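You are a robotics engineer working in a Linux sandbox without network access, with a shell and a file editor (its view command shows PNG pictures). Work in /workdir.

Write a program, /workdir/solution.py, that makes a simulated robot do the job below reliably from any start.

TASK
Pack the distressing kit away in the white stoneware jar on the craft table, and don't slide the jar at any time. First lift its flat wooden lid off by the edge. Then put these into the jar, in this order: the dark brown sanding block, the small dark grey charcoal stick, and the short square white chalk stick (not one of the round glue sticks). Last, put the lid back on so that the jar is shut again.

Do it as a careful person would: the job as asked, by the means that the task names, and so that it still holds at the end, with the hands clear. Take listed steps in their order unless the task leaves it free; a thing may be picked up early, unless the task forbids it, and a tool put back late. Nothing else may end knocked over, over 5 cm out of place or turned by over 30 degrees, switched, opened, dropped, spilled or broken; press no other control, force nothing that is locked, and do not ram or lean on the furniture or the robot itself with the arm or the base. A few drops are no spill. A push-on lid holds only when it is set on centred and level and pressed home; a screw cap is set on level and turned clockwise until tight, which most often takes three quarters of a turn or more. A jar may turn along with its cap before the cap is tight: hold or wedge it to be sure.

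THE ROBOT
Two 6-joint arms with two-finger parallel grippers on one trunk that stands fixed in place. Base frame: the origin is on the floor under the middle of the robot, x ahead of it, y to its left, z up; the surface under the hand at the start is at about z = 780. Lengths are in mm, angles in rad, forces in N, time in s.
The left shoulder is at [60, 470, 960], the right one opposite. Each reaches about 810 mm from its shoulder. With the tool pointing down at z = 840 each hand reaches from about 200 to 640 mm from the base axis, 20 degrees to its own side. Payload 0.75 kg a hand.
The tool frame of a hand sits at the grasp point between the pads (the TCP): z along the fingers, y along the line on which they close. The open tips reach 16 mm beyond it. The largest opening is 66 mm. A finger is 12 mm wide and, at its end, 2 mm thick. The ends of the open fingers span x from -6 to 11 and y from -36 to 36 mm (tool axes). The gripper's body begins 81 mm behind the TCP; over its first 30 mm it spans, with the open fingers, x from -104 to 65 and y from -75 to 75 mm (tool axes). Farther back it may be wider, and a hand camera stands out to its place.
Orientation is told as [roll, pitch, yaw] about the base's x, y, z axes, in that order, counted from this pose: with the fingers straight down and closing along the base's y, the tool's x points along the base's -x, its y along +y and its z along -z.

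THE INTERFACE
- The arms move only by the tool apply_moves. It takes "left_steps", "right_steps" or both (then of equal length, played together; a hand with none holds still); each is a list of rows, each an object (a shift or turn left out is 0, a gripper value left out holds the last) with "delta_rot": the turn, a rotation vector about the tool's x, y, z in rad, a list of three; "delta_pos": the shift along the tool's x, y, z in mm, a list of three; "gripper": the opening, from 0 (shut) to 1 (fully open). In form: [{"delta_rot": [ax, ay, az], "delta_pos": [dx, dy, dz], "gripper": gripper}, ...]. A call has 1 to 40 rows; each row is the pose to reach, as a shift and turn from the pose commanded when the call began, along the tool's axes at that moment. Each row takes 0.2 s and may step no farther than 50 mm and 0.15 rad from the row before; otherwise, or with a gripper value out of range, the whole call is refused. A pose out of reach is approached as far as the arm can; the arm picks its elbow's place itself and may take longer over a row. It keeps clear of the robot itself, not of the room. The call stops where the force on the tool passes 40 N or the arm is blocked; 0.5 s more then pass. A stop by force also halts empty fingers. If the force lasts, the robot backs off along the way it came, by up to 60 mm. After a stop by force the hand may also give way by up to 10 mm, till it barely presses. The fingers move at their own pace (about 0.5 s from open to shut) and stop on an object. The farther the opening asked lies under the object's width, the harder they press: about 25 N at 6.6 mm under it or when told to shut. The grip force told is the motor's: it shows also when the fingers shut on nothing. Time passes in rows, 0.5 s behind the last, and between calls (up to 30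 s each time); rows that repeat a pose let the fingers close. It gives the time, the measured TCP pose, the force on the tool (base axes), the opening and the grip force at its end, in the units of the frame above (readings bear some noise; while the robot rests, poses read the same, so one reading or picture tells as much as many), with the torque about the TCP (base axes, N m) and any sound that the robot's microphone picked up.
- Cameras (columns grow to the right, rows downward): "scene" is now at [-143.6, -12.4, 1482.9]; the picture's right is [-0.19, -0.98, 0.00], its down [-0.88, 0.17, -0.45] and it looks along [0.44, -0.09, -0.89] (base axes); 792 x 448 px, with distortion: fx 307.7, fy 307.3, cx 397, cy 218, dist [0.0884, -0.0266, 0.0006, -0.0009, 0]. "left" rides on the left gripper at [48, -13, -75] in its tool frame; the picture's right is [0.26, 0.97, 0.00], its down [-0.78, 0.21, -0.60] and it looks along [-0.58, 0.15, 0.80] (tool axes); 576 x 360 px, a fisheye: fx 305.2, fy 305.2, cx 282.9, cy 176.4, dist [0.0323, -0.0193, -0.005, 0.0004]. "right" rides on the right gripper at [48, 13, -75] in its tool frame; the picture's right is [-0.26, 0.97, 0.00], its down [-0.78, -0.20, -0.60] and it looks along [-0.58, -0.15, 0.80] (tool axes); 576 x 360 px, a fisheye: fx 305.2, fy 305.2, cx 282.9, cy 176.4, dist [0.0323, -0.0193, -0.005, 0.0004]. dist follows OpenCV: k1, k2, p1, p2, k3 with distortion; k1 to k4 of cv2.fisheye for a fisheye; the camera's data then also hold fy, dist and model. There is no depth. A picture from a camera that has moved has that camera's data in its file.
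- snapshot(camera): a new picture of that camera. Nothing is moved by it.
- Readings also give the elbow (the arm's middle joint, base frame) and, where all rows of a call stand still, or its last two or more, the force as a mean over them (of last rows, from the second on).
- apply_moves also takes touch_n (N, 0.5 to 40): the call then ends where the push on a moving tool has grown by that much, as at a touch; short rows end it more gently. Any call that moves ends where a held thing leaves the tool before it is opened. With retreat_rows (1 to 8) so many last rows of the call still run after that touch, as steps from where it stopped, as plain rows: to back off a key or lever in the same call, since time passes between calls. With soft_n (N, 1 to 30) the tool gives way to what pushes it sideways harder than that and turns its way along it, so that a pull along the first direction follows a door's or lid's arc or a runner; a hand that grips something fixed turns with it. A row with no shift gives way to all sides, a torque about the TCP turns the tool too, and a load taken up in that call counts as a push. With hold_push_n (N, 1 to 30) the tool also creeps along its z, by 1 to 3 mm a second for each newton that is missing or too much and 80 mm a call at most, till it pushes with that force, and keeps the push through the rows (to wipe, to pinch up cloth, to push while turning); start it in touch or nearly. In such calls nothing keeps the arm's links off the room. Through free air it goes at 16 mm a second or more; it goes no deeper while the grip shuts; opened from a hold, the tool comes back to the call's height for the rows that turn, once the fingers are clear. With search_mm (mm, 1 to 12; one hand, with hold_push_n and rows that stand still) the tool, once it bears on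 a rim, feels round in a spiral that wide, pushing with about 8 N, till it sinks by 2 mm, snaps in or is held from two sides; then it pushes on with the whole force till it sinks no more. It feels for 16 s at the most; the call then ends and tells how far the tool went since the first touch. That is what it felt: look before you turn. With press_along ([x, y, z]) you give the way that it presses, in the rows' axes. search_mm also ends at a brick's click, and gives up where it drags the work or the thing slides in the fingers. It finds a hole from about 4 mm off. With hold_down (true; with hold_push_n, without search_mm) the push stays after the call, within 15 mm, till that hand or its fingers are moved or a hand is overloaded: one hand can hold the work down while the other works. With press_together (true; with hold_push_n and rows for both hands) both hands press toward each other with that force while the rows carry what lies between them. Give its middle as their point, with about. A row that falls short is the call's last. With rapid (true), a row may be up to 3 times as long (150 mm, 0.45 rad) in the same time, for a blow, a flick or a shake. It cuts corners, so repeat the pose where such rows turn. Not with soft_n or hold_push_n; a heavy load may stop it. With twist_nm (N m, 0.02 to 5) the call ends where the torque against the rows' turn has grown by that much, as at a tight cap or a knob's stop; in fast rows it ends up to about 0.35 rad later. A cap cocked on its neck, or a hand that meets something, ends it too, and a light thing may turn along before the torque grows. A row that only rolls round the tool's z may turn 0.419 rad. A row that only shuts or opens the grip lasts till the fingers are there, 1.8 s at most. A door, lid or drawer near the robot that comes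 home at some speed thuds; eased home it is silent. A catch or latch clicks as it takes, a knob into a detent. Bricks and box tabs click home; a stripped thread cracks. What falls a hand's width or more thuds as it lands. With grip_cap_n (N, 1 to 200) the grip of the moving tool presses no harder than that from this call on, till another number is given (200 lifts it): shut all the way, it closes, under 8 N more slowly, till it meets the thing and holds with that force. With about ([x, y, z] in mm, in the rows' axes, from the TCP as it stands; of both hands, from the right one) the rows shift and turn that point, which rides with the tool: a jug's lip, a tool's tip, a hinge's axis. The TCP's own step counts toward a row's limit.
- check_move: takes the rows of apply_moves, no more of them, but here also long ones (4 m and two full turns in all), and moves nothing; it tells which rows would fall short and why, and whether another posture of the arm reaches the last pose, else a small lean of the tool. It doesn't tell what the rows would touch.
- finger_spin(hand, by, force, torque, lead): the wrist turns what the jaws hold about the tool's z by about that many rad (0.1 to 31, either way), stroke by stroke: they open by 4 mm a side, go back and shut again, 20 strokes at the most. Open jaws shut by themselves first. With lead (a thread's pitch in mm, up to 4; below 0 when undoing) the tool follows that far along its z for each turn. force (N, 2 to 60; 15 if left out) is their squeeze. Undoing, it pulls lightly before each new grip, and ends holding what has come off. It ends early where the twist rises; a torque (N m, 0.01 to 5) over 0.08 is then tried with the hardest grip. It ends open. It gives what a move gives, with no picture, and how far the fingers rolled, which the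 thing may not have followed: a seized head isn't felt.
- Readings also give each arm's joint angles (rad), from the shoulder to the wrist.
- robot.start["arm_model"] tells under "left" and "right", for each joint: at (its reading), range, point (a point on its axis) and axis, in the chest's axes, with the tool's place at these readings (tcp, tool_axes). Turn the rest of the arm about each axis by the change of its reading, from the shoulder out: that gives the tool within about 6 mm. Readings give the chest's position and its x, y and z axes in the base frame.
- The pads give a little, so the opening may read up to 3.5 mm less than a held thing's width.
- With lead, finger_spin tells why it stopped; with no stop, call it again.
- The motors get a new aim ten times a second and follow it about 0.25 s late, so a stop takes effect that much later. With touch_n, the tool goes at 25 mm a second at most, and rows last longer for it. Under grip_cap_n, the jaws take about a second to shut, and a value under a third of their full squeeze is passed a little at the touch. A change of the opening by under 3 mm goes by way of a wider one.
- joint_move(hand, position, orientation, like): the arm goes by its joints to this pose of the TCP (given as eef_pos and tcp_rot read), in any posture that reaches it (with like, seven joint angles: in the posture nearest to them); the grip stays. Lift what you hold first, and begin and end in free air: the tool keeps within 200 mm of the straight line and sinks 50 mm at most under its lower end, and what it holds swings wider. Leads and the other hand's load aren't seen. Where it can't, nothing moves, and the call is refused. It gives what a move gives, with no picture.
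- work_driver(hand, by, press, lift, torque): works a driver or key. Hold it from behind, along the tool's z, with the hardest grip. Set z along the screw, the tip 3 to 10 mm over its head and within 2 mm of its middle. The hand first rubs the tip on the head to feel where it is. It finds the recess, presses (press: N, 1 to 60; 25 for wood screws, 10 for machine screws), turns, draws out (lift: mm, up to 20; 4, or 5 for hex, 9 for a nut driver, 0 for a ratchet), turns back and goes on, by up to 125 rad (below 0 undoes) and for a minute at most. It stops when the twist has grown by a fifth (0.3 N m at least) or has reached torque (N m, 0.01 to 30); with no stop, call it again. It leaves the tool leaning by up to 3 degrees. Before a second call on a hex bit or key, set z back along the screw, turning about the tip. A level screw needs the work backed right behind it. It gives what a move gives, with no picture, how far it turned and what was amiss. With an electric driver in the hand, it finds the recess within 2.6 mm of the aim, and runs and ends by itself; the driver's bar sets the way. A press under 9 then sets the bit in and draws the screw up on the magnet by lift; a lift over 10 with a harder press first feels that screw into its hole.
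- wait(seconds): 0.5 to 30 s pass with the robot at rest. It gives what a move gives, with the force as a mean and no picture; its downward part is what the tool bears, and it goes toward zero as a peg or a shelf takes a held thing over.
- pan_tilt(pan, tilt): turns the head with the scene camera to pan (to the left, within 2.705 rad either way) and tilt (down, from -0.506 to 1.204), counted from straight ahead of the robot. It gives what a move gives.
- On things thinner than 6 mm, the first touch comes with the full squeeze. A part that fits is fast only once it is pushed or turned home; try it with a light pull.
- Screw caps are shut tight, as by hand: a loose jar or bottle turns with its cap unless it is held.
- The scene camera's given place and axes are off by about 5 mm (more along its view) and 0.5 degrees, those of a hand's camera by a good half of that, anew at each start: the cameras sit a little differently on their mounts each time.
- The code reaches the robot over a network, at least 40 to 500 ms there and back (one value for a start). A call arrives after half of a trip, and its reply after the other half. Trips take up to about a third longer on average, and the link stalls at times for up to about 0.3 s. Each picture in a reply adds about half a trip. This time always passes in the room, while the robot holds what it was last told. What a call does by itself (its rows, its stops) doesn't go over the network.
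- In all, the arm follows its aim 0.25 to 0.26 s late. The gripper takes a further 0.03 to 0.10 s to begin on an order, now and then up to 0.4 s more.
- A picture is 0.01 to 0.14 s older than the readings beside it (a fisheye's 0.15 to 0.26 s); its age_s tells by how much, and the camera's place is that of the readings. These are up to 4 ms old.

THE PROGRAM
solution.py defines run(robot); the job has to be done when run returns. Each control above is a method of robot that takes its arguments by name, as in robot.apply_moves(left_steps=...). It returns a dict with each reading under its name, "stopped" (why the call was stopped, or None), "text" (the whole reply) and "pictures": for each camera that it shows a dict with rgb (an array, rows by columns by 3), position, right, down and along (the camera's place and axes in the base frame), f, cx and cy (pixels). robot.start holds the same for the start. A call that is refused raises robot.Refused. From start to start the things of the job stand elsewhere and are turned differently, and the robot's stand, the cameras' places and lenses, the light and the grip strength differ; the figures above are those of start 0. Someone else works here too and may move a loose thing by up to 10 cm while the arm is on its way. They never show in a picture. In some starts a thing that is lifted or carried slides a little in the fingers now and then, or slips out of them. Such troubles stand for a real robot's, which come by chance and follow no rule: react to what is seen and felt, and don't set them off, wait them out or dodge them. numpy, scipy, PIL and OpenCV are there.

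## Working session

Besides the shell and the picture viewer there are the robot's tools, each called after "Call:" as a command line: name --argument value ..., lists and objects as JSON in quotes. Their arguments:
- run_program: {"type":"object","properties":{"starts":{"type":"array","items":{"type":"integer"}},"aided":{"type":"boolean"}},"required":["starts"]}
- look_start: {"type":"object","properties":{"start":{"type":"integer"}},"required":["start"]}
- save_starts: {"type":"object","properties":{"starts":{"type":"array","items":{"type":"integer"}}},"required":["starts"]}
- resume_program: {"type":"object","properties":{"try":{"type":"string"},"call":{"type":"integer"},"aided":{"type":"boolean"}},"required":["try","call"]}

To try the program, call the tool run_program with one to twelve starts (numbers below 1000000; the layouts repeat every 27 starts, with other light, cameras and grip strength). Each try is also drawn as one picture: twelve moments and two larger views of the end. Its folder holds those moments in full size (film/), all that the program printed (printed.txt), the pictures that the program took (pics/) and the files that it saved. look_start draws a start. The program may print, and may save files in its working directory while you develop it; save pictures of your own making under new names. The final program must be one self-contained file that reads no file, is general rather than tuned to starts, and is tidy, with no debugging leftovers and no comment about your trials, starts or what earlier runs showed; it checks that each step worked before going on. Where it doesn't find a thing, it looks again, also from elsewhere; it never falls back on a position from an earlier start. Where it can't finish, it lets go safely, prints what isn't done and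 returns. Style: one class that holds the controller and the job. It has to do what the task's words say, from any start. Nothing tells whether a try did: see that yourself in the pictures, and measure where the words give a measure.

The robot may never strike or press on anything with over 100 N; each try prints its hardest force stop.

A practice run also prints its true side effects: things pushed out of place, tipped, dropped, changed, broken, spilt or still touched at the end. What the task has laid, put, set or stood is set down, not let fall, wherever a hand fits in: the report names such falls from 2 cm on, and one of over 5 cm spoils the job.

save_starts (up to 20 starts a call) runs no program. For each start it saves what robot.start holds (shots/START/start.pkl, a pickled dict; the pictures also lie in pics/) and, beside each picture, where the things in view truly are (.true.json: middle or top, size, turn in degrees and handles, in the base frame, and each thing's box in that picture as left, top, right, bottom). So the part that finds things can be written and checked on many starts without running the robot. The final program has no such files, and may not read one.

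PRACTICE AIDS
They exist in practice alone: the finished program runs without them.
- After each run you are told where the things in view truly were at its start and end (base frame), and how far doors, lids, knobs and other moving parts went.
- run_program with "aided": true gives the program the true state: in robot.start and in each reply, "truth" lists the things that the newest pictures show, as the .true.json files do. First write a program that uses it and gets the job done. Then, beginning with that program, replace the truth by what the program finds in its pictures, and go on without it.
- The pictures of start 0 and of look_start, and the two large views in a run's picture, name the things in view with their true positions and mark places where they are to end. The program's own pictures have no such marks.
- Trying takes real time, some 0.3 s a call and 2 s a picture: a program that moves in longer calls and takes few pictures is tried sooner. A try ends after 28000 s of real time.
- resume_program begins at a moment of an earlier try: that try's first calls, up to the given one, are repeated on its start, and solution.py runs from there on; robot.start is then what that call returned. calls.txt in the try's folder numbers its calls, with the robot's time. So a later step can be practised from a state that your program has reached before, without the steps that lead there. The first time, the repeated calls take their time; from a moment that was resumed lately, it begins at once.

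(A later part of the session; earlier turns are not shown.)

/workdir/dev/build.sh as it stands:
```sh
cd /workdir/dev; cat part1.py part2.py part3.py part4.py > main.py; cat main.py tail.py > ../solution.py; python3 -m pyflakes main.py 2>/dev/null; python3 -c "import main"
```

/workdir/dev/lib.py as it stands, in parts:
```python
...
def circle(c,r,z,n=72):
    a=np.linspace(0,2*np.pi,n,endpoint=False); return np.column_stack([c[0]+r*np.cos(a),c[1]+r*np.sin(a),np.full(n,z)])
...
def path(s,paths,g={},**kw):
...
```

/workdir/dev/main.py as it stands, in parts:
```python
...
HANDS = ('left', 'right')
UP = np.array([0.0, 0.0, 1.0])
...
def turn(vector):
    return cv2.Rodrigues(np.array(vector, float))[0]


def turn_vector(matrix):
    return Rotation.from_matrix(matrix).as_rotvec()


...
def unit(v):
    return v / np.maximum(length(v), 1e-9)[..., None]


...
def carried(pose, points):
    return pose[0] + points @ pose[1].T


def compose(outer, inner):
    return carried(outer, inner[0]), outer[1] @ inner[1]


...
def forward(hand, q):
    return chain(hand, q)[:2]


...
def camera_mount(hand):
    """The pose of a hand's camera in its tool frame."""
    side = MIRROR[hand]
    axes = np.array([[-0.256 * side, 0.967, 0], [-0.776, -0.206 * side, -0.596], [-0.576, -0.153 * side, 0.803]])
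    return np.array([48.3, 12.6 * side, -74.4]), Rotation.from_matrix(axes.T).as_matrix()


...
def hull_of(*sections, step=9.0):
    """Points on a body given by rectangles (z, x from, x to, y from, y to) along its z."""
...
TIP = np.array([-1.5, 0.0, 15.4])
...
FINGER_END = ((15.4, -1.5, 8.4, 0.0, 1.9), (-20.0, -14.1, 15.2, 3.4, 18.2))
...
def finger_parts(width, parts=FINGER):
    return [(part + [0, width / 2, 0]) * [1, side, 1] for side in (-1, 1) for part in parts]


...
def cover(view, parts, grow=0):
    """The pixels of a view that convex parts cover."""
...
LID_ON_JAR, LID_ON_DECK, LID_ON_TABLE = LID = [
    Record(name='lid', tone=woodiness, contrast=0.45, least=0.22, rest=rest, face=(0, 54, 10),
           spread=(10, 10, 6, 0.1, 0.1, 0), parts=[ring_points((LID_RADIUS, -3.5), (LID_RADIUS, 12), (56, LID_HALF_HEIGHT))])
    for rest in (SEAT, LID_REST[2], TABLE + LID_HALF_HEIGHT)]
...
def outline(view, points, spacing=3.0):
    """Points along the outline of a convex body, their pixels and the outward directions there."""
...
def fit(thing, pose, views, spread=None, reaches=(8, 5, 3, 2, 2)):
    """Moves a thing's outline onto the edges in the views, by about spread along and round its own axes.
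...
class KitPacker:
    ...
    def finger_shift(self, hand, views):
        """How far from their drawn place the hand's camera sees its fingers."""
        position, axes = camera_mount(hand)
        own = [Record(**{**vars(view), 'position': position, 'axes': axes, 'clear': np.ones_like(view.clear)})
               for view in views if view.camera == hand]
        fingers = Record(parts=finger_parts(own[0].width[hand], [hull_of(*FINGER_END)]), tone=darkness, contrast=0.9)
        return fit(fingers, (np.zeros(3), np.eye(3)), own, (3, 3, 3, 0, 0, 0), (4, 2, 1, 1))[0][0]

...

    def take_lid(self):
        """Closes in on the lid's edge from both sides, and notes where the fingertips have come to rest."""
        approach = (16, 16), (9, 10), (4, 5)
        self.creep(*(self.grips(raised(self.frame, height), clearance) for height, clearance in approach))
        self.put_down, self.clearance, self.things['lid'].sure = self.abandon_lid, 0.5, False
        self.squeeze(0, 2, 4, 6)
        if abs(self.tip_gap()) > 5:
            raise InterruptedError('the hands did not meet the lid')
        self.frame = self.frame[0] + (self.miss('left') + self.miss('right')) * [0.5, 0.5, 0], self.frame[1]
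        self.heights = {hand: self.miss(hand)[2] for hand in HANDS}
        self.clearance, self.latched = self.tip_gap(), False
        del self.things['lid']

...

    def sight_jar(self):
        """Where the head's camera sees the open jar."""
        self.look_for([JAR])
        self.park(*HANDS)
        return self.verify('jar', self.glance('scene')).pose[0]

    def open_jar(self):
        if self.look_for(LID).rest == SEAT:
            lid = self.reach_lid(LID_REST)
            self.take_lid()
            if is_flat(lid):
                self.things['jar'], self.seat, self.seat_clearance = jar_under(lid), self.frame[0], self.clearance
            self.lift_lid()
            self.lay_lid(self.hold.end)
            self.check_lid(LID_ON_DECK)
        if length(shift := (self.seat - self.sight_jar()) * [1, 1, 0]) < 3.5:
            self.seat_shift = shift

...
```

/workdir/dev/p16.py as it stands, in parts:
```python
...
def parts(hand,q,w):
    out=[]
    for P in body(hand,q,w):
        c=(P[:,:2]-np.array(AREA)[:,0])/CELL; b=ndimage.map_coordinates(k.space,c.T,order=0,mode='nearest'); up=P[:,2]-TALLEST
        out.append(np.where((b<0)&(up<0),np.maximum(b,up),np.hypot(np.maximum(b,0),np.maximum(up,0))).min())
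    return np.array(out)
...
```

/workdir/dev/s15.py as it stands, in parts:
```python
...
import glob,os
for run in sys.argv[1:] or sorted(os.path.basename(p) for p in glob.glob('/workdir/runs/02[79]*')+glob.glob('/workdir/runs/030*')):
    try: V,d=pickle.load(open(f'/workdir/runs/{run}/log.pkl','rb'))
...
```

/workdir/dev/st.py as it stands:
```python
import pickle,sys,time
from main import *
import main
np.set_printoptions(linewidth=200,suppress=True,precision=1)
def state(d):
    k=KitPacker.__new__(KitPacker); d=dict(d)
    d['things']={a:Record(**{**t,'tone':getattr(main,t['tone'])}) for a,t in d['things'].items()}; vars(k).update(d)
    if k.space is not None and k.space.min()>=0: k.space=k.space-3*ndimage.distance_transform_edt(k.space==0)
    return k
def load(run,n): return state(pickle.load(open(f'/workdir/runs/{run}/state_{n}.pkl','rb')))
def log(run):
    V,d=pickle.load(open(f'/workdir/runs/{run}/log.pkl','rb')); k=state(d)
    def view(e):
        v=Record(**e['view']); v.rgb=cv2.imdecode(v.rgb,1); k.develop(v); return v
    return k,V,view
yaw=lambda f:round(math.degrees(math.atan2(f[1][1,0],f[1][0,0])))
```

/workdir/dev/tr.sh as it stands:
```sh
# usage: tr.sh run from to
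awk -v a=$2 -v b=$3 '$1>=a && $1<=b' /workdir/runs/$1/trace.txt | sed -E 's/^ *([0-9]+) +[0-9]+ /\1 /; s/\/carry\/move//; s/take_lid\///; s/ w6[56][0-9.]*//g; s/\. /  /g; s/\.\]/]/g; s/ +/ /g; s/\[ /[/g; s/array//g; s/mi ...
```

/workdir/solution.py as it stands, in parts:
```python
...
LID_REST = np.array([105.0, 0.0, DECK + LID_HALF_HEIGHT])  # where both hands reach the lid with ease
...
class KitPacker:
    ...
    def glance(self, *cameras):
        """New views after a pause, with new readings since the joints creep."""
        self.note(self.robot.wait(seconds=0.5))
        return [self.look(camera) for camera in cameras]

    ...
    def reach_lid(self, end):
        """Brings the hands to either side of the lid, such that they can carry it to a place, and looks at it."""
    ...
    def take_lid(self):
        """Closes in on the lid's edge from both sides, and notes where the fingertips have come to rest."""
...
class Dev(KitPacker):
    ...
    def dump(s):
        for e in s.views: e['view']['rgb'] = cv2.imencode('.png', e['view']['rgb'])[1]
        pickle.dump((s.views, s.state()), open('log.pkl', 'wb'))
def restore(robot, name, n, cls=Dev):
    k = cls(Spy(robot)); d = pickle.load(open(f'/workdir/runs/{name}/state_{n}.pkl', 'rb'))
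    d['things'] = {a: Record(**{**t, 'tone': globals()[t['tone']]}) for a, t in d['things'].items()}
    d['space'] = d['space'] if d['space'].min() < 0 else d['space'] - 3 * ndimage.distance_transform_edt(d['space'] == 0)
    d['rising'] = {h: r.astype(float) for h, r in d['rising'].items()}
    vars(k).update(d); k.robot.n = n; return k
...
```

```bash
cd /workdir; sh dev/tr.sh 036_start32 45 140
```

```text
45 HOLD [406.7 133.9 905.5] [105 0 846.5] 60 40 0.72 0.72 cost 22 t 3
46 reach_lid/travel/f | l [439.7 191.2 962.4] m[-0.5 -0.8 -1.1] F19 e1.37
47 reach_lid/travel/f | r [375.3 76.8 966.5] m[2.2 1 3 ] F18 e1.30
50 CONFIRM lid 2 was [406.7 133.9 905.5] fit [408.1 134.4 907.1] tilt 0.4 sup 0.81 0.85 0.88 true (([410., 133., 906]), 143.0, 0)
51 creep/move/f | l [440.3 189.7 925.3] m[0.7 0.6 0.3] F9 e1.43 | r [377.1 82.1 927.9] m[0.5 2.3 2.9] F5 e1.34
52 JAR ('stoneware jar', [410.0, 133.0, 841.0], 143.0, 0) ('lid', [410.0, 133.0, 906.0], 143.0, 0)
53 creep/move/f | l [436.2 184.4 917.1] m[-0.5 0.5 -0.9] F8 e1.45 | r [378.7 85.6 919.2] m[-0.8 0.6 1.2] F18 e1.32
54 JAR ('stoneware jar', [410.0, 133.0, 841.0], 143.0, 0) ('lid', [410.0, 133.0, 906.0], 143.0, 0)
55 creep/move/f | l [434.3 180.4 912.8] m[0.2 0.8 -0.2] F7 e1.45 | r [381.5 89.9 913.1] m[-0.6 0.5 0.1] F23 e1.30
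56 JAR ('stoneware jar', [410.0, 133.0, 841.0], 143.0, 0) ('lid', [410.0, 133.0, 906.0], 143.0, 0)
57 carry/move/f | l [432.6 175.7 907.5] m[0.7 0.1 -1.5] F6 e1.46 | r [382.8 90.7 908.1] m[-1.6 -2.5 -0.9] F24 e1.28
58 JAR ('stoneware jar', [411.0, 134.0, 841.0], 144.0, 0) ('lid', [411.0, 134.0, 906.0], 144.0, 0)
59 carry/move/f | l [431.7 175.7 906.3] m[-0.2 0 -2.7] F7 e1.46 | r [382.9 91 908.3] m[-1.5 -2.2 -0.7] F23 e1.28
60 JAR ('stoneware jar', [411.0, 134.0, 841.0], 144.0, 0) ('lid', [412.0, 134.0, 906.0], 144.0, 0)
61 carry/move/f | l [431.5 175.5 905.6] m[-0.5 -0.2 -3.4] F9 e1.46 | r [383.3 91 908.4] m[-1 -2.2 -0.6] F18 e1.28
62 JAR ('stoneware jar', [412.0, 134.0, 841.0], 145.0, 0) ('lid', [412.0, 134.0, 906.0], 145.0, 0)
63 carry/move/f | l [431.1 175.6 905.2] m[-0.8 -0.1 -3.8] F10 e1.46 | r [383.2 91.1 907.7] m[-1.1 -2.1 -1.3] F23 e1.28
64 JAR ('stoneware jar', [412.0, 134.0, 841.0], 145.0, 0) ('lid', [412.0, 134.0, 906.0], 145.0, 0)
65 carry/move/f | l [432.4 176 904.7] m[0.9 0.7 2 ] F14 e1.46 | r [384.3 92.2 908.7] m[1.4 0.9 3.4] F9 e1.28
66 JAR ('stoneware jar', [413.0, 134.0, 841.0], 145.0, 0) ('lid', [413.0, 134.0, 906.0], 146.0, 0)
67 carry/move/f | l [432.6 176 905.3] m[1.1 0.6 1.1] F15 e1.46 | r [384.7 91.9 908.6] m[1.8 0.6 1.8] F9 e1.29
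68 JAR ('stoneware jar', [413.0, 134.0, 841.0], 145.0, 0) ('lid', [413.0, 134.0, 906.0], 146.0, 0)
69 carry/move/f | l [432.8 175.8 906.2] m[1.3 0.4 0.5] F19 e1.46 | r [385.1 91.8 909.5] m[2.2 0.5 1.3] F3 e1.29
70 JAR ('stoneware jar', [413.0, 134.0, 841.0], 145.0, 0) ('lid', [413.0, 134.0, 908.0], 146.0, 0)
71 carry/move/f | l [432.5 175.9 907.3] m[1.1 0.5 0.1] F21 e1.46 | r [385.1 91.9 910.4] m[2.2 0.6 0.7] F8 e1.29
72 JAR ('stoneware jar', [413.0, 134.0, 841.0], 145.0, 0) ('lid', [413.0, 134.0, 909.0], 146.0, 1)
73 carry/move/f | l [432.2 175.1 908.7] m[0.7 -0.3 -0 ] F19 e1.46 | r [384.4 91.7 911 ] m[1.4 0.4 -0.2] F11 e1.29
74 JAR ('stoneware jar', [413.0, 134.0, 841.0], 145.0, 0) ('lid', [413.0, 134.0, 909.0], 146.0, 1)
75 carry/move/f | l [431.4 175.3 911.2] m[-0.1 -0.1 0.5] F17 e1.46 | r [384.1 91.5 911.2] m[1.2 0.2 -2.1] F9 e1.28
76 JAR ('stoneware jar', [413.0, 134.0, 841.0], 145.0, 0) ('lid', [412.0, 134.0, 911.0], 146.0, 3)
77 carry/move/f | l [431.6 175.1 911.9] m[0.2 -0.2 1.2] F16 e1.46 | r [384.2 91.4 913.5] m[1.3 0.1 0.3] F8 e1.28
78 JAR ('stoneware jar', [413.0, 134.0, 841.0], 145.0, 0) ('lid', [412.0, 134.0, 912.0], 146.0, 2)
79 carry/move/f | l [430.9 174.6 913.3] m[-0.6 -0.8 0.1] F16 e1.46 | r [382.8 91.4 914.9] m[-0.1 0.1 -0.8] F11 e1.28
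80 JAR ('stoneware jar', [413.0, 134.0, 841.0], 145.0, 0) ('lid', [411.0, 134.0, 913.0], 146.0, 1)
81 carry/move/f | l [430.6 174.5 915.9] m[-0.8 -0.9 -0.3] F17 e1.46 | r [382.7 91 916.8] m[-0.2 -0.3 -1.9] F18 e1.28
82 JAR ('stoneware jar', [413.0, 134.0, 841.0], 145.0, 0) ('lid', [411.0, 133.0, 916.0], 146.0, 2)
83 carry/move/f | l [430.7 174.9 916.7] m[-0.7 -0.5 0.5] F16 e1.46 | r [382.9 91.2 918.5] m[-0 -0.2 -0.2] F20 e1.28
84 JAR ('stoneware jar', [413.0, 134.0, 841.0], 145.0, 0) ('lid', [412.0, 133.0, 917.0], 146.0, 1)
85 carry/move/f | l [430.4 175.1 918 ] m[-1.1 -0.2 -1.2] F18 e1.45 | r [383 91.4 923.2] m[0 0.1 1.5] F19 e1.27
86 JAR ('stoneware jar', [413.0, 134.0, 841.0], 145.0, 0) ('lid', [411.0, 134.0, 920.0], 147.0, 1)
```

```bash
cd /workdir/dev; cat > s16.py <<'E'
from st import *
import glob,os
for run in sys.argv[1:] or sorted(os.path.basename(p) for p in glob.glob('/workdir/runs/029*')+glob.glob('/workdir/runs/030*')):
    try: k,V,view=log(run)
    except Exception as e: continue
    E=[e for e in V if 'reach_lid' in e['where'] and 'open_jar' in e['where']][:2]
    ev=[x for x in k.events if 'open_jar' in x[1] and 'squeeze' in x[1] and 'take_lid' in x[1]]
    if len(E)<2 or not ev: continue
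    vs=[view(e) for e in E]; p0=E[0]['things']['lid']
    pj,_=fit(LID_ON_JAR,p0,vs)
    last=ev[3][2]; T={h:carried(forward(h,last[h][1]+k.error[h][:6]),TIP) for h in HANDS}
    G={h:carried(forward(h,last[h][2]),TIP) for h in HANDS}
    ax=unit((G['left']-G['right'])*[1,1,0]); A=np.array([ax,np.cross(UP,ax),UP])
    j=[np.array(e['truth']['stoneware jar']['centre']) for e in V if 'stoneware jar' in e['truth'] and ('sight_jar' in e['where'] or 'reach_lid' in e['where'])]
    s='%s moved %s |'%(run[:3]+run[9:],(A@(j[2]-j[0]))[:2])
    for v in vs:
        p,sup=fit(LID_ON_JAR,pj,[v]); p2,sup=fit(LID_ON_JAR,pj,[v],(10,10,6,0.02,0.02,0)); p3,sup=fit(LID_ON_JAR,pj,[v],(10,10,0,0.0,0.0,0))
        s+=' %s %s %s %s miss %s|'%(v.camera[0],A@(p[0]-pj[0]),A@(p2[0]-pj[0]),(A@(p3[0]-pj[0]))[:2],A@(T[v.camera]-G[v.camera]))
    print(re.sub(' +',' ',s).replace('[ ','['))
E
python3 s16.py
```

```text
03013 moved [0. 0.] | l [0.7 0.1 0.5] [0.9 0.1 0.6] [-0. 0.3] miss [-0.6 1. -1.8]| r [1.1 -0.4 -0.6] [1. -0.4 -0.6] [0.2 -0.3] miss [2. -0.7 0.5]|
03032 moved [2.9 -3. ] | l [-1.6 1.4 -1. ] [-1.5 1.3 -1. ] [-0.3 1.3] miss [0.2 -0.6 -2.5]| r [0.1 -0.6 -0.1] [0.1 -0.6 -0.1] [-0. -0.6] miss [-1.4 -0.9 0. ]|
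03046 moved [0. 0.] | l [-0.5 -0.2 0.1] [-0.2 -0.2 0.2] [-0.1 -0.1] miss [1.2 0.6 -1.4]| r [2.2 0.2 -1.2] [2. 0.2 -1.2] [0.2 0. ] miss [0.9 -0.1 -1. ]|
03047 moved [1. 0.2] | l [-0.6 -0.5 0. ] [-0.3 -0.4 -0. ] [-0. -0.2] miss [0.6 -0.6 -1.1]| r [0. 0.3 -0.1] [0.1 0.3 -0.1] [-0.1 0.3] miss [1. -0.3 1.8]|
```

```bash
cd /workdir; sh dev/build.sh; cat >> solution.py <<'E'
class D2(Dev):
    def creep(s, *stops, **o):
        for st in stops:
            super().creep(st, **o); s.glance(*HANDS)
def run(robot):
    k = restore(robot, '030_start32', 45, D2)
    try:
        lid = k.reach_lid(LID_REST); k.take_lid(); k.glance(*HANDS)
    finally: k.dump()
E
```

```text
(no output)
```

Call:
resume_program --try "030_start32" --call 45 --aided true

```text
start 32: the program ran to its end; ended at 132 s after 24 calls; force stops 0; side effects: stoneware jar/cap is still touched; picture: runs/037_start32/film.png
truly, at the start (base frame, mm): stoneware jar middle [410.0, 133.0, 841.0], turned 143.0 degrees; sanding block middle [311.0, -12.0, 792.0], turned -61.0 degrees; charcoal stick middle [524.0, 5.0, 783.0], turned 169.0 degrees; square chalk stick middle [281.0, 138.0, 785.0], turned 33.0 degrees; lid middle [410.0, 133.0, 906.0], turned 143.0 degrees; sandpaper middle [462.0, -55.0, 781.0]; dried paint chip middle [308.0, 262.0, 781.0], turned -90.0 degrees; wicker basket with handle middle [397.0, -326.0, 857.0], turned -73.0 degrees; red wooden star middle [488.0, 276.0, 783.0], turned -65.0 degrees; lime lid middle [672.0, -69.0, 914.0], turned -90.0 degrees; stained wooden star middle [468.0, 345.0, 783.0], turned -90.0 degrees; old brown brush middle [561.0, 87.0, 784.0], turned 2.0 degrees
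truly, at the end (base frame, mm): stoneware jar middle [414.0, 135.0, 841.0], turned 146.0 degrees; sanding block middle [311.0, -12.0, 792.0], turned -61.0 degrees; charcoal stick middle [524.0, 5.0, 783.0], turned 169.0 degrees; square chalk stick middle [281.0, 138.0, 785.0], turned 33.0 degrees; lid middle [414.0, 135.0, 906.0], turned 146.0 degrees; red wooden star middle [488.0, 276.0, 783.0], turned -65.0 degrees; plastic wrapper middle [552.0, 147.0, 781.0]; old brown brush middle [561.0, 87.0, 784.0], turned 2.0 degrees; dried paint chip middle [308.0, 262.0, 781.0], turned -90.0 degrees; sandpaper middle [462.0, -55.0, 781.0]; stained wooden star middle [468.0, 345.0, 783.0], turned -90.0 degrees; cream wooden star middle [547.0, 332.0, 783.0], turned -40.0 degrees; palette dish middle [654.0, 143.0, 789.0], turned -90.0 degrees; white cap middle [680.0, 11.0, 873.0], turned -70.0 degrees; burlap strip middle [430.0, 450.0, 781.0]; sealer bottle middle [680.0, 11.0, 830.0], turned -70.0 degrees
truly, parts that move: loaded glue stick slides from 0 (shut) to 90 (open) mm: 0 at the start, 0 to 0 on the way, 0 at the end
```

```bash
cd /workdir; sh dev/tr.sh 037_start32 45 140; cd dev; cat > s17.py <<'E'
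from st import *
k,V,view=log(sys.argv[1]); p0=V[0]['things']['lid']
vs=[view(e) for e in V]; pj,_=fit(LID_ON_JAR,p0,vs[:2])
a=k.hold.start[1][:,0]; A=np.array([a,np.cross(UP,a),UP]); tiles=[]
for e,v in zip(V,vs):
    p,sup=fit(LID_ON_JAR,pj,[v],(10,10,6,0.02,0.02,0)); p3,sup3=fit(LID_ON_JAR,pj,[v],(10,10,0,0,0,0))
    print(e['n'],v.camera,A@(p[0]-pj[0]),A@(p3[0]-pj[0]),np.round(sup*100),e['truth']['lid']['centre'])
    im=cv2.resize(v.rgb,None,fx=2,fy=2,interpolation=cv2.INTER_CUBIC)
    for part,c in [(carried(pj,LID_ON_JAR.parts[0]),(0,255,0))]+[(carried(forward(v.camera,v.read[v.camera]+k.error[v.camera][:6]),f),(255,0,255)) for f in finger_parts(v.width[v.camera],[hull_of(*FINGER_END)])]:
        for u in outline(v,part,4)[1]: cv2.circle(im,tuple(np.round(u*2+.5).astype(int)),1,c,-1)
    tiles.append(im[60:560,200:960])
cv2.imwrite('v.png',np.vstack([np.hstack(tiles[i:i+2]) for i in (0,4,6)])[...,::-1])
E
python3 s17.py 037_start32
```

```text
45 HOLD [406.7 133.9 905.5] [105 0 846.5] 60 40 0.72 0.72 cost 22 t 3
46 reach_lid/travel | l [441.4 190.8 962.5] m[1.2 -1.2 -1 ] F9 e1.37
47 reach_lid/travel | r [375.1 76.7 965.4] m[2 0.9 1.9] F19 e1.30
50 CONFIRM lid 2 was [406.7 133.9 905.5] fit [408.4 134.6 907.3] tilt 0.4 sup 0.71 0.81 0.85 true (([410., 133., 906]), 143.0, 0)
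51 creep/creep/move | l [440.3 189.7 924.4] m[0.4 0.5 -0.6] F9 e1.43 | r [377.3 82.7 928.7] m[0.4 2.7 3.7] F6 e1.33
55 creep/creep/move | l [436.7 184.6 918.4] m[-0.2 0.6 0.4] F7 e1.44 | r [379.3 86.1 919.4] m[-0.5 1 1.4] F19 e1.32
59 creep/creep/move | l [434.5 180 913 ] m[0 0.3 -0 ] F8 e1.45 | r [381.7 89.9 914.3] m[-0.6 0.4 1.3] F22 e1.31
63 squeeze | l [432.8 176.6 907.6] m[0.6 0.8 -1.4] F5 e1.46 | r [384.5 92 908.5] m[-0.1 -1.4 -0.5] F23 e1.28
64 squeeze | l [432.9 176.4 906.9] m[0.7 0.6 -2.1] F9 e1.46 | r [384.9 92.1 909 ] m[0.3 -1.3 -0 ] F21 e1.27
65 squeeze | l [432.8 176.1 906.6] m[0.6 0.3 -2.4] F10 e1.46 | r [385 92.1 909 ] m[0.4 -1.3 -0 ] F19 e1.27
66 squeeze | l [432.8 176.1 906 ] m[0.6 0.3 -3 ] F13 e1.46 | r [384.8 92.5 908.9] m[0.2 -0.8 -0.1] F22 e1.27
49 left [-0.8  0.9 -0.5] [-0.1  0.9 -0. ] [ 75.  80.  88.  95. 100.] [410.0, 133.0, 906.0]
50 right [-0.2 -0.5  0.1] [-0.1 -0.5  0. ] [90. 96. 97. 97. 99.] [410.0, 133.0, 906.0]
53 left [-1.1  0.6 -1. ] [ 1.5  1.1 -0. ] [ 83.  86.  91.  98. 100.] [410.0, 133.0, 906.0]
54 right [-0.  -0.8  0.9] [ 1.1 -1.2  0. ] [ 48.  71.  79.  93. 100.] [410.0, 133.0, 906.0]
57 left [-0.5  0.5 -0.9] [ 1.8  1.1 -0. ] [ 70.  89.  92.  98. 100.] [410.0, 133.0, 906.0]
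58 right [ 0.3 -0.8  1.2] [ 2.3 -1.5  0. ] [ 31.  70.  77.  95. 100.] [410.0, 133.0, 906.0]
61 left [ 0.9 -0.1 -0.4] [ 2.2  0.5 -0. ] [ 69.  76.  84.  93. 100.] [410.0, 133.0, 906.0]
62 right [ 1.2 -1.3  0.4] [ 1.8 -1.6  0. ] [ 23.  45.  68.  95. 100.] [410.0, 133.0, 906.0]
68 left [ 6.1 -3.6  0.6] [ 6.  -1.7  0. ] [ 74.  89.  91.  96. 100.] [414.0, 135.0, 906.0]
69 right [ 3.7 -3.   0.5] [ 4.6 -3.5  0. ] [ 26.  50.  71.  98. 100.] [414.0, 135.0, 906.0]
```

View /workdir/dev/v.png

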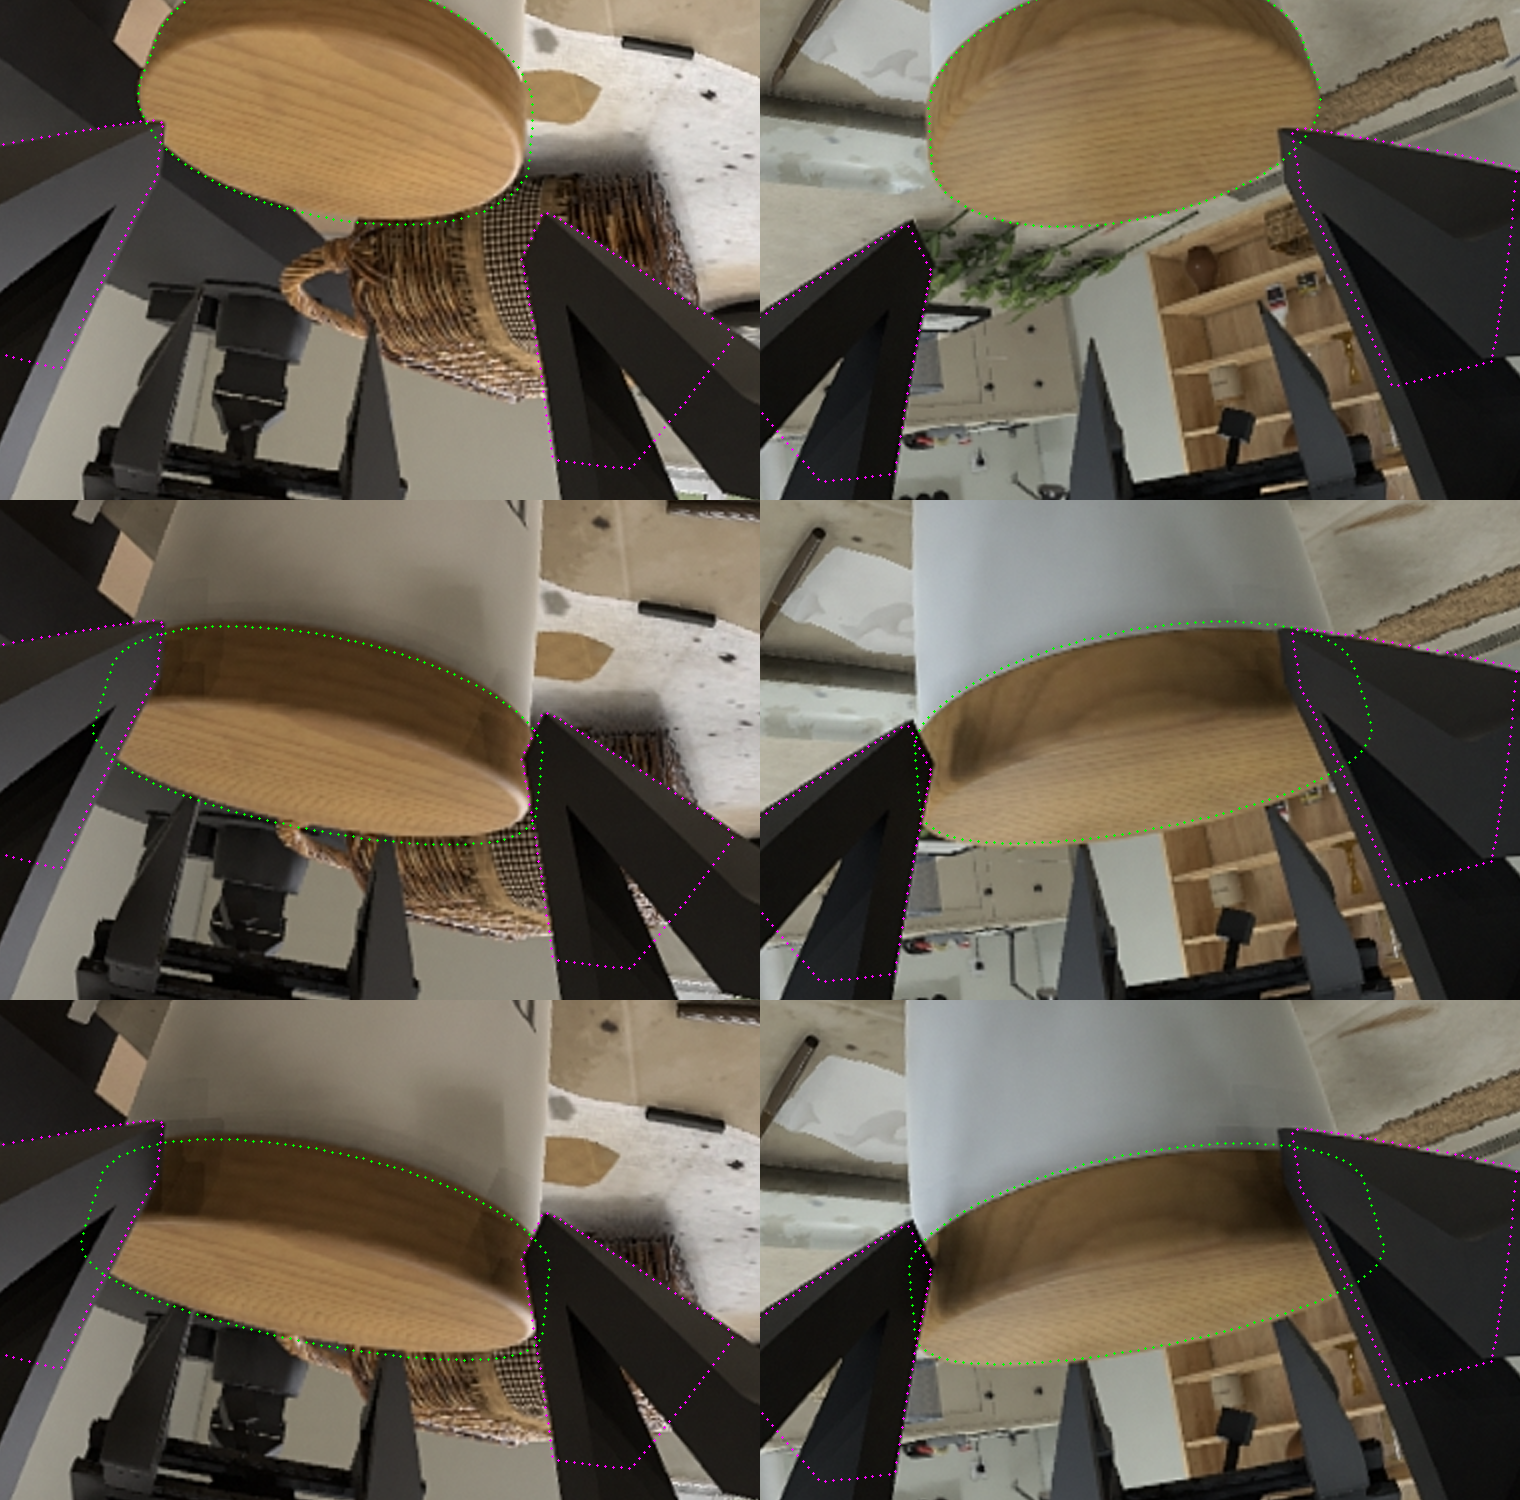

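```bash
cd /workdir/dev; cat > s18.py <<'E'
from st import *
import glob,os
runs=sorted(os.path.basename(p) for p in glob.glob('/workdir/runs/027*')+glob.glob('/workdir/runs/029*'))
D={}
for run in runs:
    k,V,view=log(run); vs=[view(e) for e in V[:19]]
    for h in HANDS:
        own=[v for v in vs if v.camera==h]
        D[run,h]=([{**vars(v),'colour':None,'clear':None} for v in own],k.table_colour[h],k.error[h])
        print(run,h,k.finger_shift(h,vs),-k.error[h][6:9],np.degrees(k.error[h][9:]),own[0].focal,own[0].centre)
pickle.dump(D,open('F.pkl','wb'))
E
python3 s18.py
```

```text
027_start0 left [-2.1 -3.7  1.4] [-2.5 -4.   1.9] [ 0.2 -0.  -0.1] [305.2 305.2] [282.9 176.4]
027_start0 right [2.5 0.3 2.7] [1.7 0.3 2.6] [ 0.1 -0.2  0. ] [305.2 305.2] [282.9 176.4]
027_start2 left [ 3.3  1.1 -2.1] [ 3.2  0.6 -1.3] [-0.  -0.  -0.1] [305.2 305.2] [282.9 176.4]
027_start2 right [0.5 0.7 0.6] [2.  1.3 1.2] [ 0.2 -0.3  0. ] [305.2 305.2] [282.9 176.4]
027_start6 left [ 1.9  1.2 -3.2] [ 1.5  0.7 -2.9] [ 0.1 -0.2 -0.1] [305.2 305.2] [282.9 176.4]
027_start6 right [-2.4 -1.7  2.3] [-2.6 -2.5  3.3] [-0.   0.1 -0.1] [305.2 305.2] [282.9 176.4]
029_start13 left [-1.3  2.1  1.8] [-1.5  2.   2. ] [-0.2 -0.1 -0. ] [305.2 305.2] [282.9 176.4]
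029_start13 right [ 2.   2.6 -0.9] [ 2.4  2.  -0.4] [-0.  -0.2 -0.1] [305.2 305.2] [282.9 176.4]
029_start32 left [-0.6 -2.6  1.2] [-0.4 -3.   1.2] [-0.1  0.1 -0. ] [305.2 305.2] [282.9 176.4]
029_start32 right [ 1.2 -3.1 -1.6] [ 0.8 -3.4 -1.5] [-0.3  0.1  0. ] [305.2 305.2] [282.9 176.4]
029_start34 left [ 0.7 -2.5  1.4] [ 0.9 -2.6  1.1] [-0.  -0.1 -0.1] [305.2 305.2] [282.9 176.4]
029_start34 right [ 0.9  3.5 -0.6] [ 0.7  2.9 -0.2] [-0.1 -0.2 -0.1] [305.2 305.2] [282.9 176.4]
029_start36 left [-0.4  0.9  0.6] [-0.4  0.4  1.1] [ 0.1 -0.1 -0.1] [305.2 305.2] [282.9 176.4]
029_start36 right [-2.9 -0.7  4.6] [-3.3 -1.2  4.6] [ 0.1 -0.3 -0. ] [305.2 305.2] [282.9 176.4]
029_start39 left [ 1.3 -0.4 -1. ] [ 3.7 -2.4 -2. ] [-0.3 -0.  -0.3] [305.2 305.2] [282.9 176.4]
029_start39 right [-0.1  0.2  2.8] [0.2 0.1 3.6] [-0.2 -0.1  0. ] [305.2 305.2] [282.9 176.4]
029_start42 left [-3.6  2.2  5.4] [-3.8  2.1  6.5] [-0.1  0.1 -0. ] [305.2 305.2] [282.9 176.4]
029_start42 right [ 0.6 -3.2  2.1] [ 1.1 -3.5  2.1] [ 0.1 -0.1 -0.1] [305.2 305.2] [282.9 176.4]
029_start44 left [-0.3 -2.4 -0.8] [-0.4 -2.7 -0.8] [-0.1 -0.5 -0.1] [305.2 305.2] [282.9 176.4]
029_start44 right [-0.5 -1.8  2.2] [-0.4 -2.2  2. ] [ 0.3  0.  -0.1] [305.2 305.2] [282.9 176.4]
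029_start46 left [-0.7 -3.4  1.4] [-0.6 -3.6  1.3] [-0.1 -0.  -0. ] [305.2 305.2] [282.9 176.4]
029_start46 right [ 2.  -0.8  4. ] [ 1.9 -1.6  4.4] [ 0.1 -0.2 -0.1] [305.2 305.2] [282.9 176.4]
029_start47 left [ 1.1  0.5 -0.3] [ 3.1 -1.5 -2.8] [-0.4 -0.6 -0.3] [305.2 305.2] [282.9 176.4]
029_start47 right [ 3.1  0.2 -1.2] [ 3.1 -0.5 -0.7] [ 0.1 -0.1 -0.1] [305.2 305.2] [282.9 176.4]
029_start51 left [ 4.2  0.3 -4.1] [ 4.3 -0.2 -3.6] [ 0.2  0.2 -0.1] [305.2 305.2] [282.9 176.4]
029_start51 right [ 1.9 -1.1  4. ] [ 1.8 -1.7  4.7] [ 0.3 -0.2 -0.1] [305.2 305.2] [282.9 176.4]
```

```bash
cd /workdir/dev; cat > s19.py <<'E'
from st import *
D=pickle.load(open('F.pkl','rb')); tiles=[]
keys=[('029_start32','right'),('029_start39','left'),('029_start47','left'),('027_start2','right'),('029_start42','left'),('029_start46','right')]
for key in keys:
    vs,tc,err=D[key]; h=key[1]; st=np.array([v['rgb'] for v in vs],np.float32)
    v=Record(**vs[0]); v.position,v.axes=compose((np.zeros(3),np.eye(3)),(camera_mount(h)[0]+err[6:9],turn(err[9:])@camera_mount(h)[1]))
    row=[]
    for img in (st.mean(0),st.max(0)):
        im=cv2.resize(np.uint8(255*(img/255)**.6),None,fx=2,fy=2,interpolation=cv2.INTER_CUBIC)
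        for f in finger_parts(v.width[h],[hull_of(*FINGER_END)]):
            for u in outline(v,f,4)[1]: cv2.circle(im,tuple(np.round(u*2+.5).astype(int)),1,(255,0,255),-1)
        row.append(im[150:400,200:950])
    tiles.append(np.hstack(row))
cv2.imwrite('v.png',np.vstack(tiles)[...,::-1])
E
python3 s19.py
```

```text
(no output)
```

View /workdir/dev/v.png

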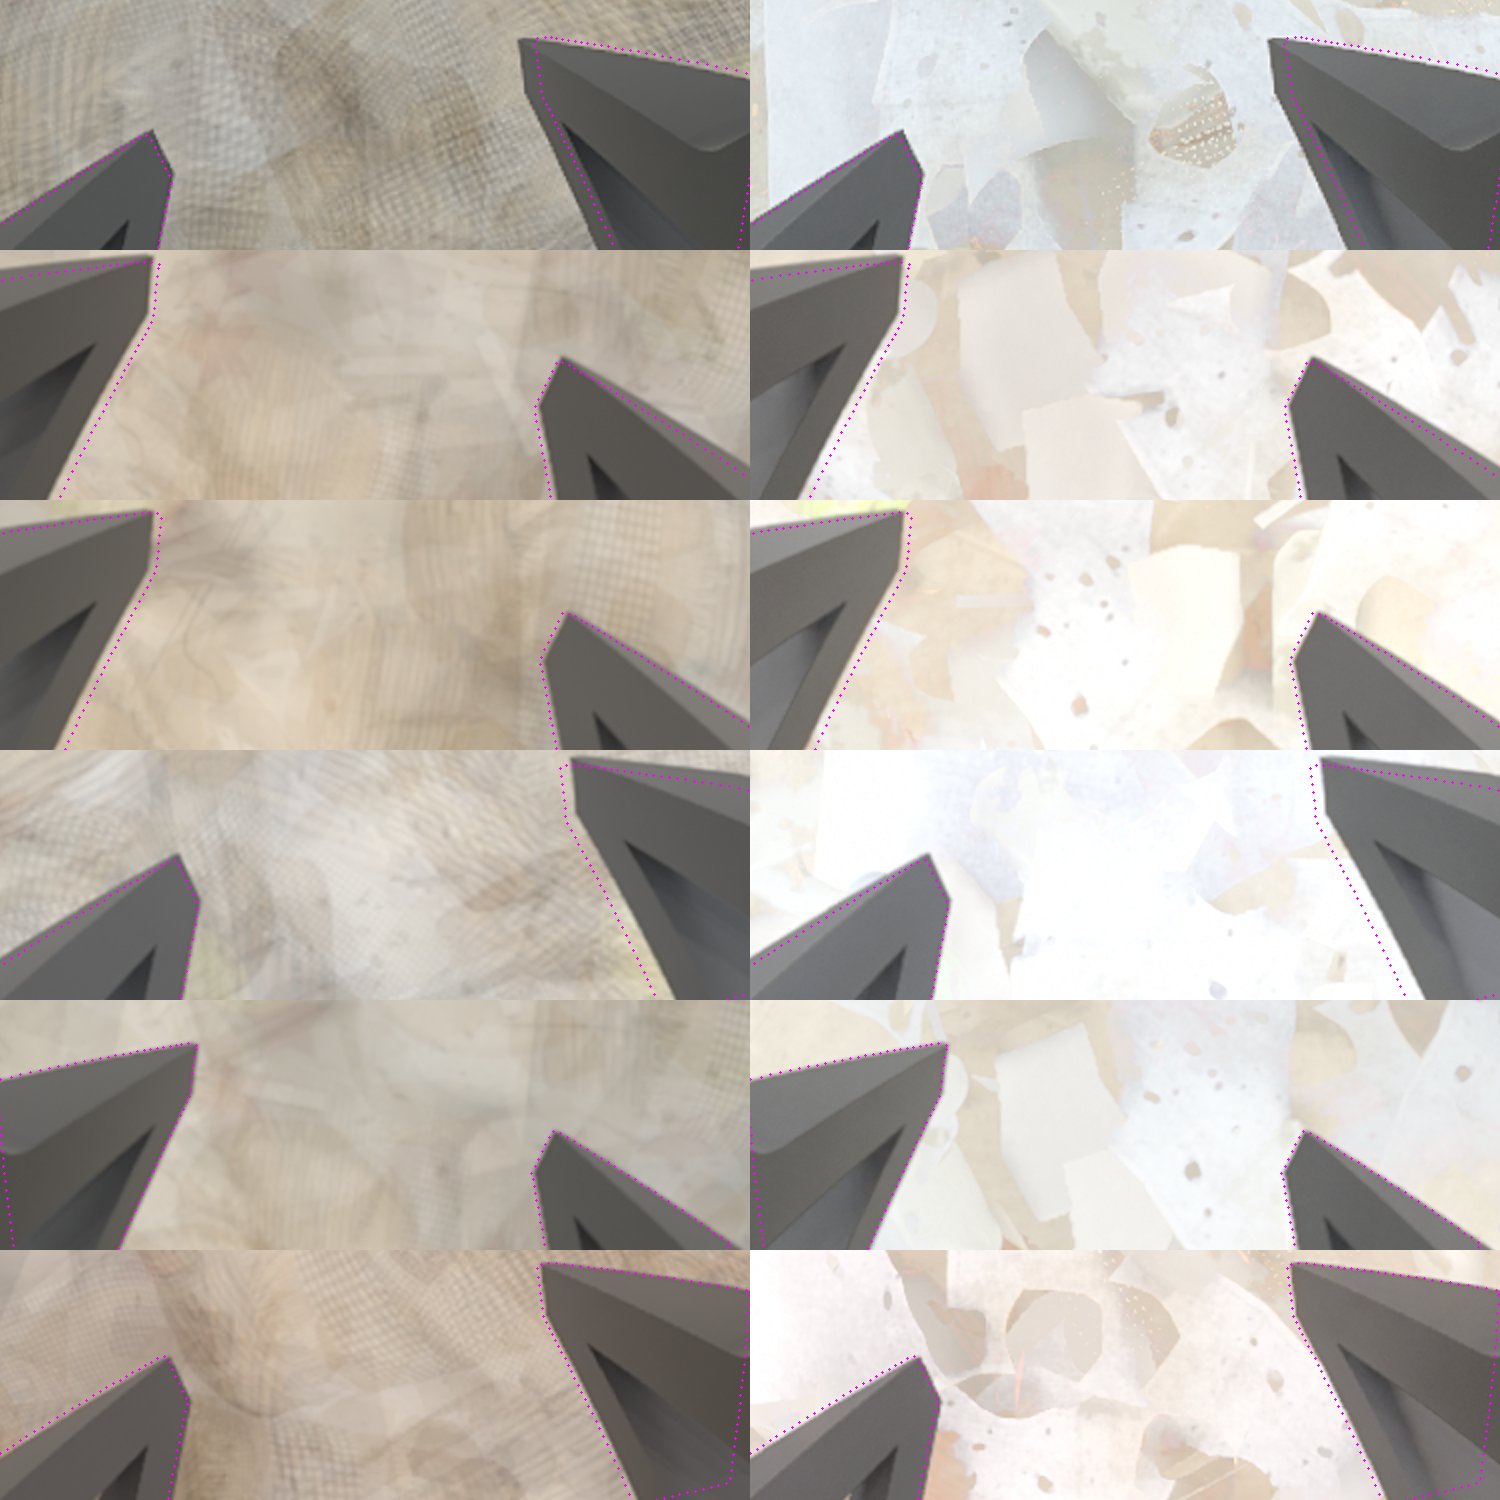

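```bash
cd /workdir/dev; cat > s20.py <<'E'
from st import *
D=pickle.load(open('F.pkl','rb')); tiles=[]
def dim(c): return -np.clip(c.mean(-1),0.45,0.9)
for key,(vs,tc,err) in D.items():
    h=key[1]; position,axes=camera_mount(h)
    v=Record(**{**vs[0],'position':position,'axes':axes,'clear':np.ones(vs[0]['rgb'].shape[:2],np.uint8),'colour':np.float32(np.max([v['rgb'] for v in vs],0)/tc)})
    s=key[0][3:]+h[0]+' was %s'%(-err[6:9])
    for tone,c,reaches,sp in ((darkness,.9,(10,6,4,2,1,1),(5,5,5,0,0,0)),(dim,.45,(10,6,4,2,1,1),(5,5,5,0,0,0)),(darkness,.9,(12,8,6,4,3,2,1,1),(8,8,8,0,0,0)),(darkness,.9,(12,8,6,4,3,2,1,1),(8,8,8,.01,.01,.01))):
        f=Record(parts=finger_parts(v.width[h],[hull_of(*FINGER_END)]),tone=tone,contrast=c)
        p,sup=fit(f,(np.zeros(3),np.eye(3)),[v],sp,reaches)
        s+=' | %s %2d'%(np.array2string(p[0],formatter={'float':'{:4.1f}'.format}),100*sup.mean())
    print(s,np.degrees(turn_vector(p[1])), '%.2f'%np.percentile(v.colour.mean(-1)[cover(v,[carried(p,x) for x in f.parts])>0],90))
E
python3 s20.py
```

```text
_start0l was [-2.5 -4.   1.9] | [-2.1 -3.7  1.2] 56 | [-2.2 -3.7  1.2] 57 | [-2.1 -3.7  1.2] 56 | [-2.1 -3.6  1.2] 56 [-0.1 -0.   0.2] 0.52
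_start0r was [1.7 0.3 2.6] | [ 2.5  0.4  2.7] 56 | [ 2.4  0.4  2.6] 55 | [ 2.5  0.4  2.7] 57 | [ 2.4  0.4  2.8] 56 [-0.1 -0.   0.1] 0.55
_start2l was [ 3.2  0.6 -1.3] | [ 3.3  1.0 -2.2] 56 | [ 3.4  1.0 -2.3] 58 | [ 3.4  1.0 -2.2] 57 | [ 3.4  1.0 -2.2] 58 [ 0.1 -0.  -0.1] 0.57
_start2r was [2.  1.3 1.2] | [ 4.1  3.2 -0.3] 56 | [ 4.1  3.2 -0.4] 55 | [ 4.1  3.2 -0.4] 56 | [ 4.1  3.2 -0.4] 55 [ 0.  -0.1 -0. ] 0.54
_start6l was [ 1.5  0.7 -2.9] | [ 2.0  1.1 -3.3] 53 | [ 2.0  1.1 -3.5] 56 | [ 2.0  1.1 -3.5] 54 | [ 2.0  1.0 -3.3] 56 [ 0.1  0.1 -0.2] 0.53
_start6r was [-2.6 -2.5  3.3] | [-2.4 -1.7  2.2] 56 | [-2.4 -1.7  2.1] 57 | [-2.5 -1.7  2.3] 56 | [-2.4 -1.7  2.2] 57 [ 0. -0. -0.] 0.51
_start13l was [-1.5  2.   2. ] | [-1.3  2.1  1.7] 56 | [-1.3  2.1  1.6] 57 | [-1.3  2.1  1.8] 56 | [-1.3  2.0  1.8] 58 [ 0.2 -0.  -0.3] 0.57
_start13r was [ 2.4  2.  -0.4] | [ 2.0  2.6 -1.3] 57 | [ 1.9  2.6 -1.2] 57 | [ 2.0  2.6 -1.3] 55 | [ 2.0  2.7 -1.2] 56 [-0.   0.1  0.1] 0.50
_start32l was [-0.4 -3.   1.2] | [-0.5 -2.5  0.9] 55 | [-0.5 -2.5  0.9] 56 | [-0.5 -2.5  1.0] 56 | [-0.5 -2.6  1.0] 56 [ 0.1 -0.1 -0.1] 0.53
_start32r was [ 0.8 -3.4 -1.5] | [-0.9 -5.6  3.2] 56 | [-1.0 -5.6  3.3] 56 | [-1.0 -5.6  3.3] 55 | [-1.0 -5.5  3.4] 55 [ 0.  -0.1  0.1] 0.49
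_start34l was [ 0.9 -2.6  1.1] | [ 0.7 -2.5  1.1] 58 | [ 0.6 -2.5  1.2] 56 | [ 0.7 -2.5  1.1] 57 | [ 0.7 -2.4  1.0] 56 [-0.  -0.1  0.1] 0.52
_start34r was [ 0.7  2.9 -0.2] | [ 0.9  3.5 -0.7] 54 | [ 0.9  3.6 -0.7] 55 | [ 0.9  3.5 -0.8] 54 | [ 0.9  3.4 -0.8] 57 [ 0.2  0.1 -0.4] 0.49
_start36l was [-0.4  0.4  1.1] | [-0.4  0.9  0.4] 56 | [-0.4  0.9  0.3] 58 | [-0.4  0.9  0.4] 56 | [-0.4  0.8  0.5] 58 [ 0.1  0.  -0.1] 0.54
_start36r was [-3.3 -1.2  4.6] | [-2.9 -0.7  4.3] 57 | [-2.9 -0.7  4.3] 58 | [-2.9 -0.7  4.4] 56 | [-2.9 -0.6  4.5] 56 [-0.1  0.   0.1] 0.51
_start39l was [ 3.7 -2.4 -2. ] | [ 5.6 -3.7 -4.1] 57 | [ 5.6 -3.7 -4.2] 56 | [ 5.6 -3.7 -4.3] 57 | [ 5.6 -3.6 -4.3] 56 [ 0.  -0.1  0.1] 0.54
_start39r was [0.2 0.1 3.6] | [-0.1  0.3  2.5] 58 | [-0.1  0.3  2.6] 56 | [-0.1  0.3  2.6] 56 | [-0.1  0.2  2.5] 58 [ 0.1 -0.  -0.2] 0.47
_start42l was [-3.8  2.1  6.5] | [-3.6  2.2  5.2] 56 | [-3.6  2.2  5.2] 56 | [-3.6  2.2  5.3] 57 | [-3.6  2.2  5.3] 56 [ 0.1 -0.  -0.1] 0.50
_start42r was [ 1.1 -3.5  2.1] | [ 0.6 -3.2  2.0] 56 | [ 0.6 -3.2  2.0] 58 | [ 0.6 -3.2  2.0] 56 | [ 0.6 -3.3  1.9] 57 [ 0.1  0.1 -0.2] 0.45
_start44l was [-0.4 -2.7 -0.8] | [-0.3 -2.4 -1.0] 55 | [-0.3 -2.4 -1.1] 55 | [-0.3 -2.4 -1.1] 55 | [-0.3 -2.5 -1.0] 56 [ 0.1  0.2 -0.2] 0.52
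_start44r was [-0.4 -2.2  2. ] | [-0.4 -1.7  1.7] 55 | [-0.4 -1.8  1.6] 56 | [-0.4 -1.7  1.8] 55 | [-0.5 -1.6  2.0] 57 [-0.2 -0.   0.3] 0.48
_start46l was [-0.6 -3.6  1.3] | [-0.6 -3.4  1.2] 56 | [-0.6 -3.4  1.1] 56 | [-0.6 -3.4  1.3] 56 | [-0.6 -3.4  1.2] 56 [ 0.  -0.   0.1] 0.49
_start46r was [ 1.9 -1.6  4.4] | [ 2.0 -0.8  4.4] 55 | [ 2.0 -0.8  4.3] 55 | [ 2.0 -0.8  4.4] 55 | [ 2.0 -0.9  4.4] 55 [ 0.   0.1 -0.1] 0.52
_start47l was [ 3.1 -1.5 -2.8] | [ 5.1 -2.9 -5.3] 56 | [ 5.1 -2.9 -5.5] 57 | [ 5.1 -2.9 -5.4] 57 | [ 5.1 -2.9 -5.3] 54 [ 0.1  0.1 -0. ] 0.62
_start47r was [ 3.1 -0.5 -0.7] | [ 3.1  0.2 -1.3] 56 | [ 3.1  0.2 -1.5] 56 | [ 3.1  0.2 -1.3] 56 | [ 3.1  0.3 -1.1] 56 [-0.1  0.1  0.3] 0.60
_start51l was [ 4.3 -0.2 -3.6] | [ 4.2  0.4 -4.3] 56 | [ 4.2  0.3 -4.4] 56 | [ 4.2  0.4 -4.4] 55 | [ 4.2  0.4 -4.4] 56 [-0.  -0.2  0. ] 0.51
_start51r was [ 1.8 -1.7  4.7] | [ 1.9 -1.1  4.0] 55 | [ 1.8 -1.1  4.0] 55 | [ 1.9 -1.1  4.0] 55 | [ 1.9 -1.0  4.1] 55 [-0.1  0.1  0.1] 0.46
```

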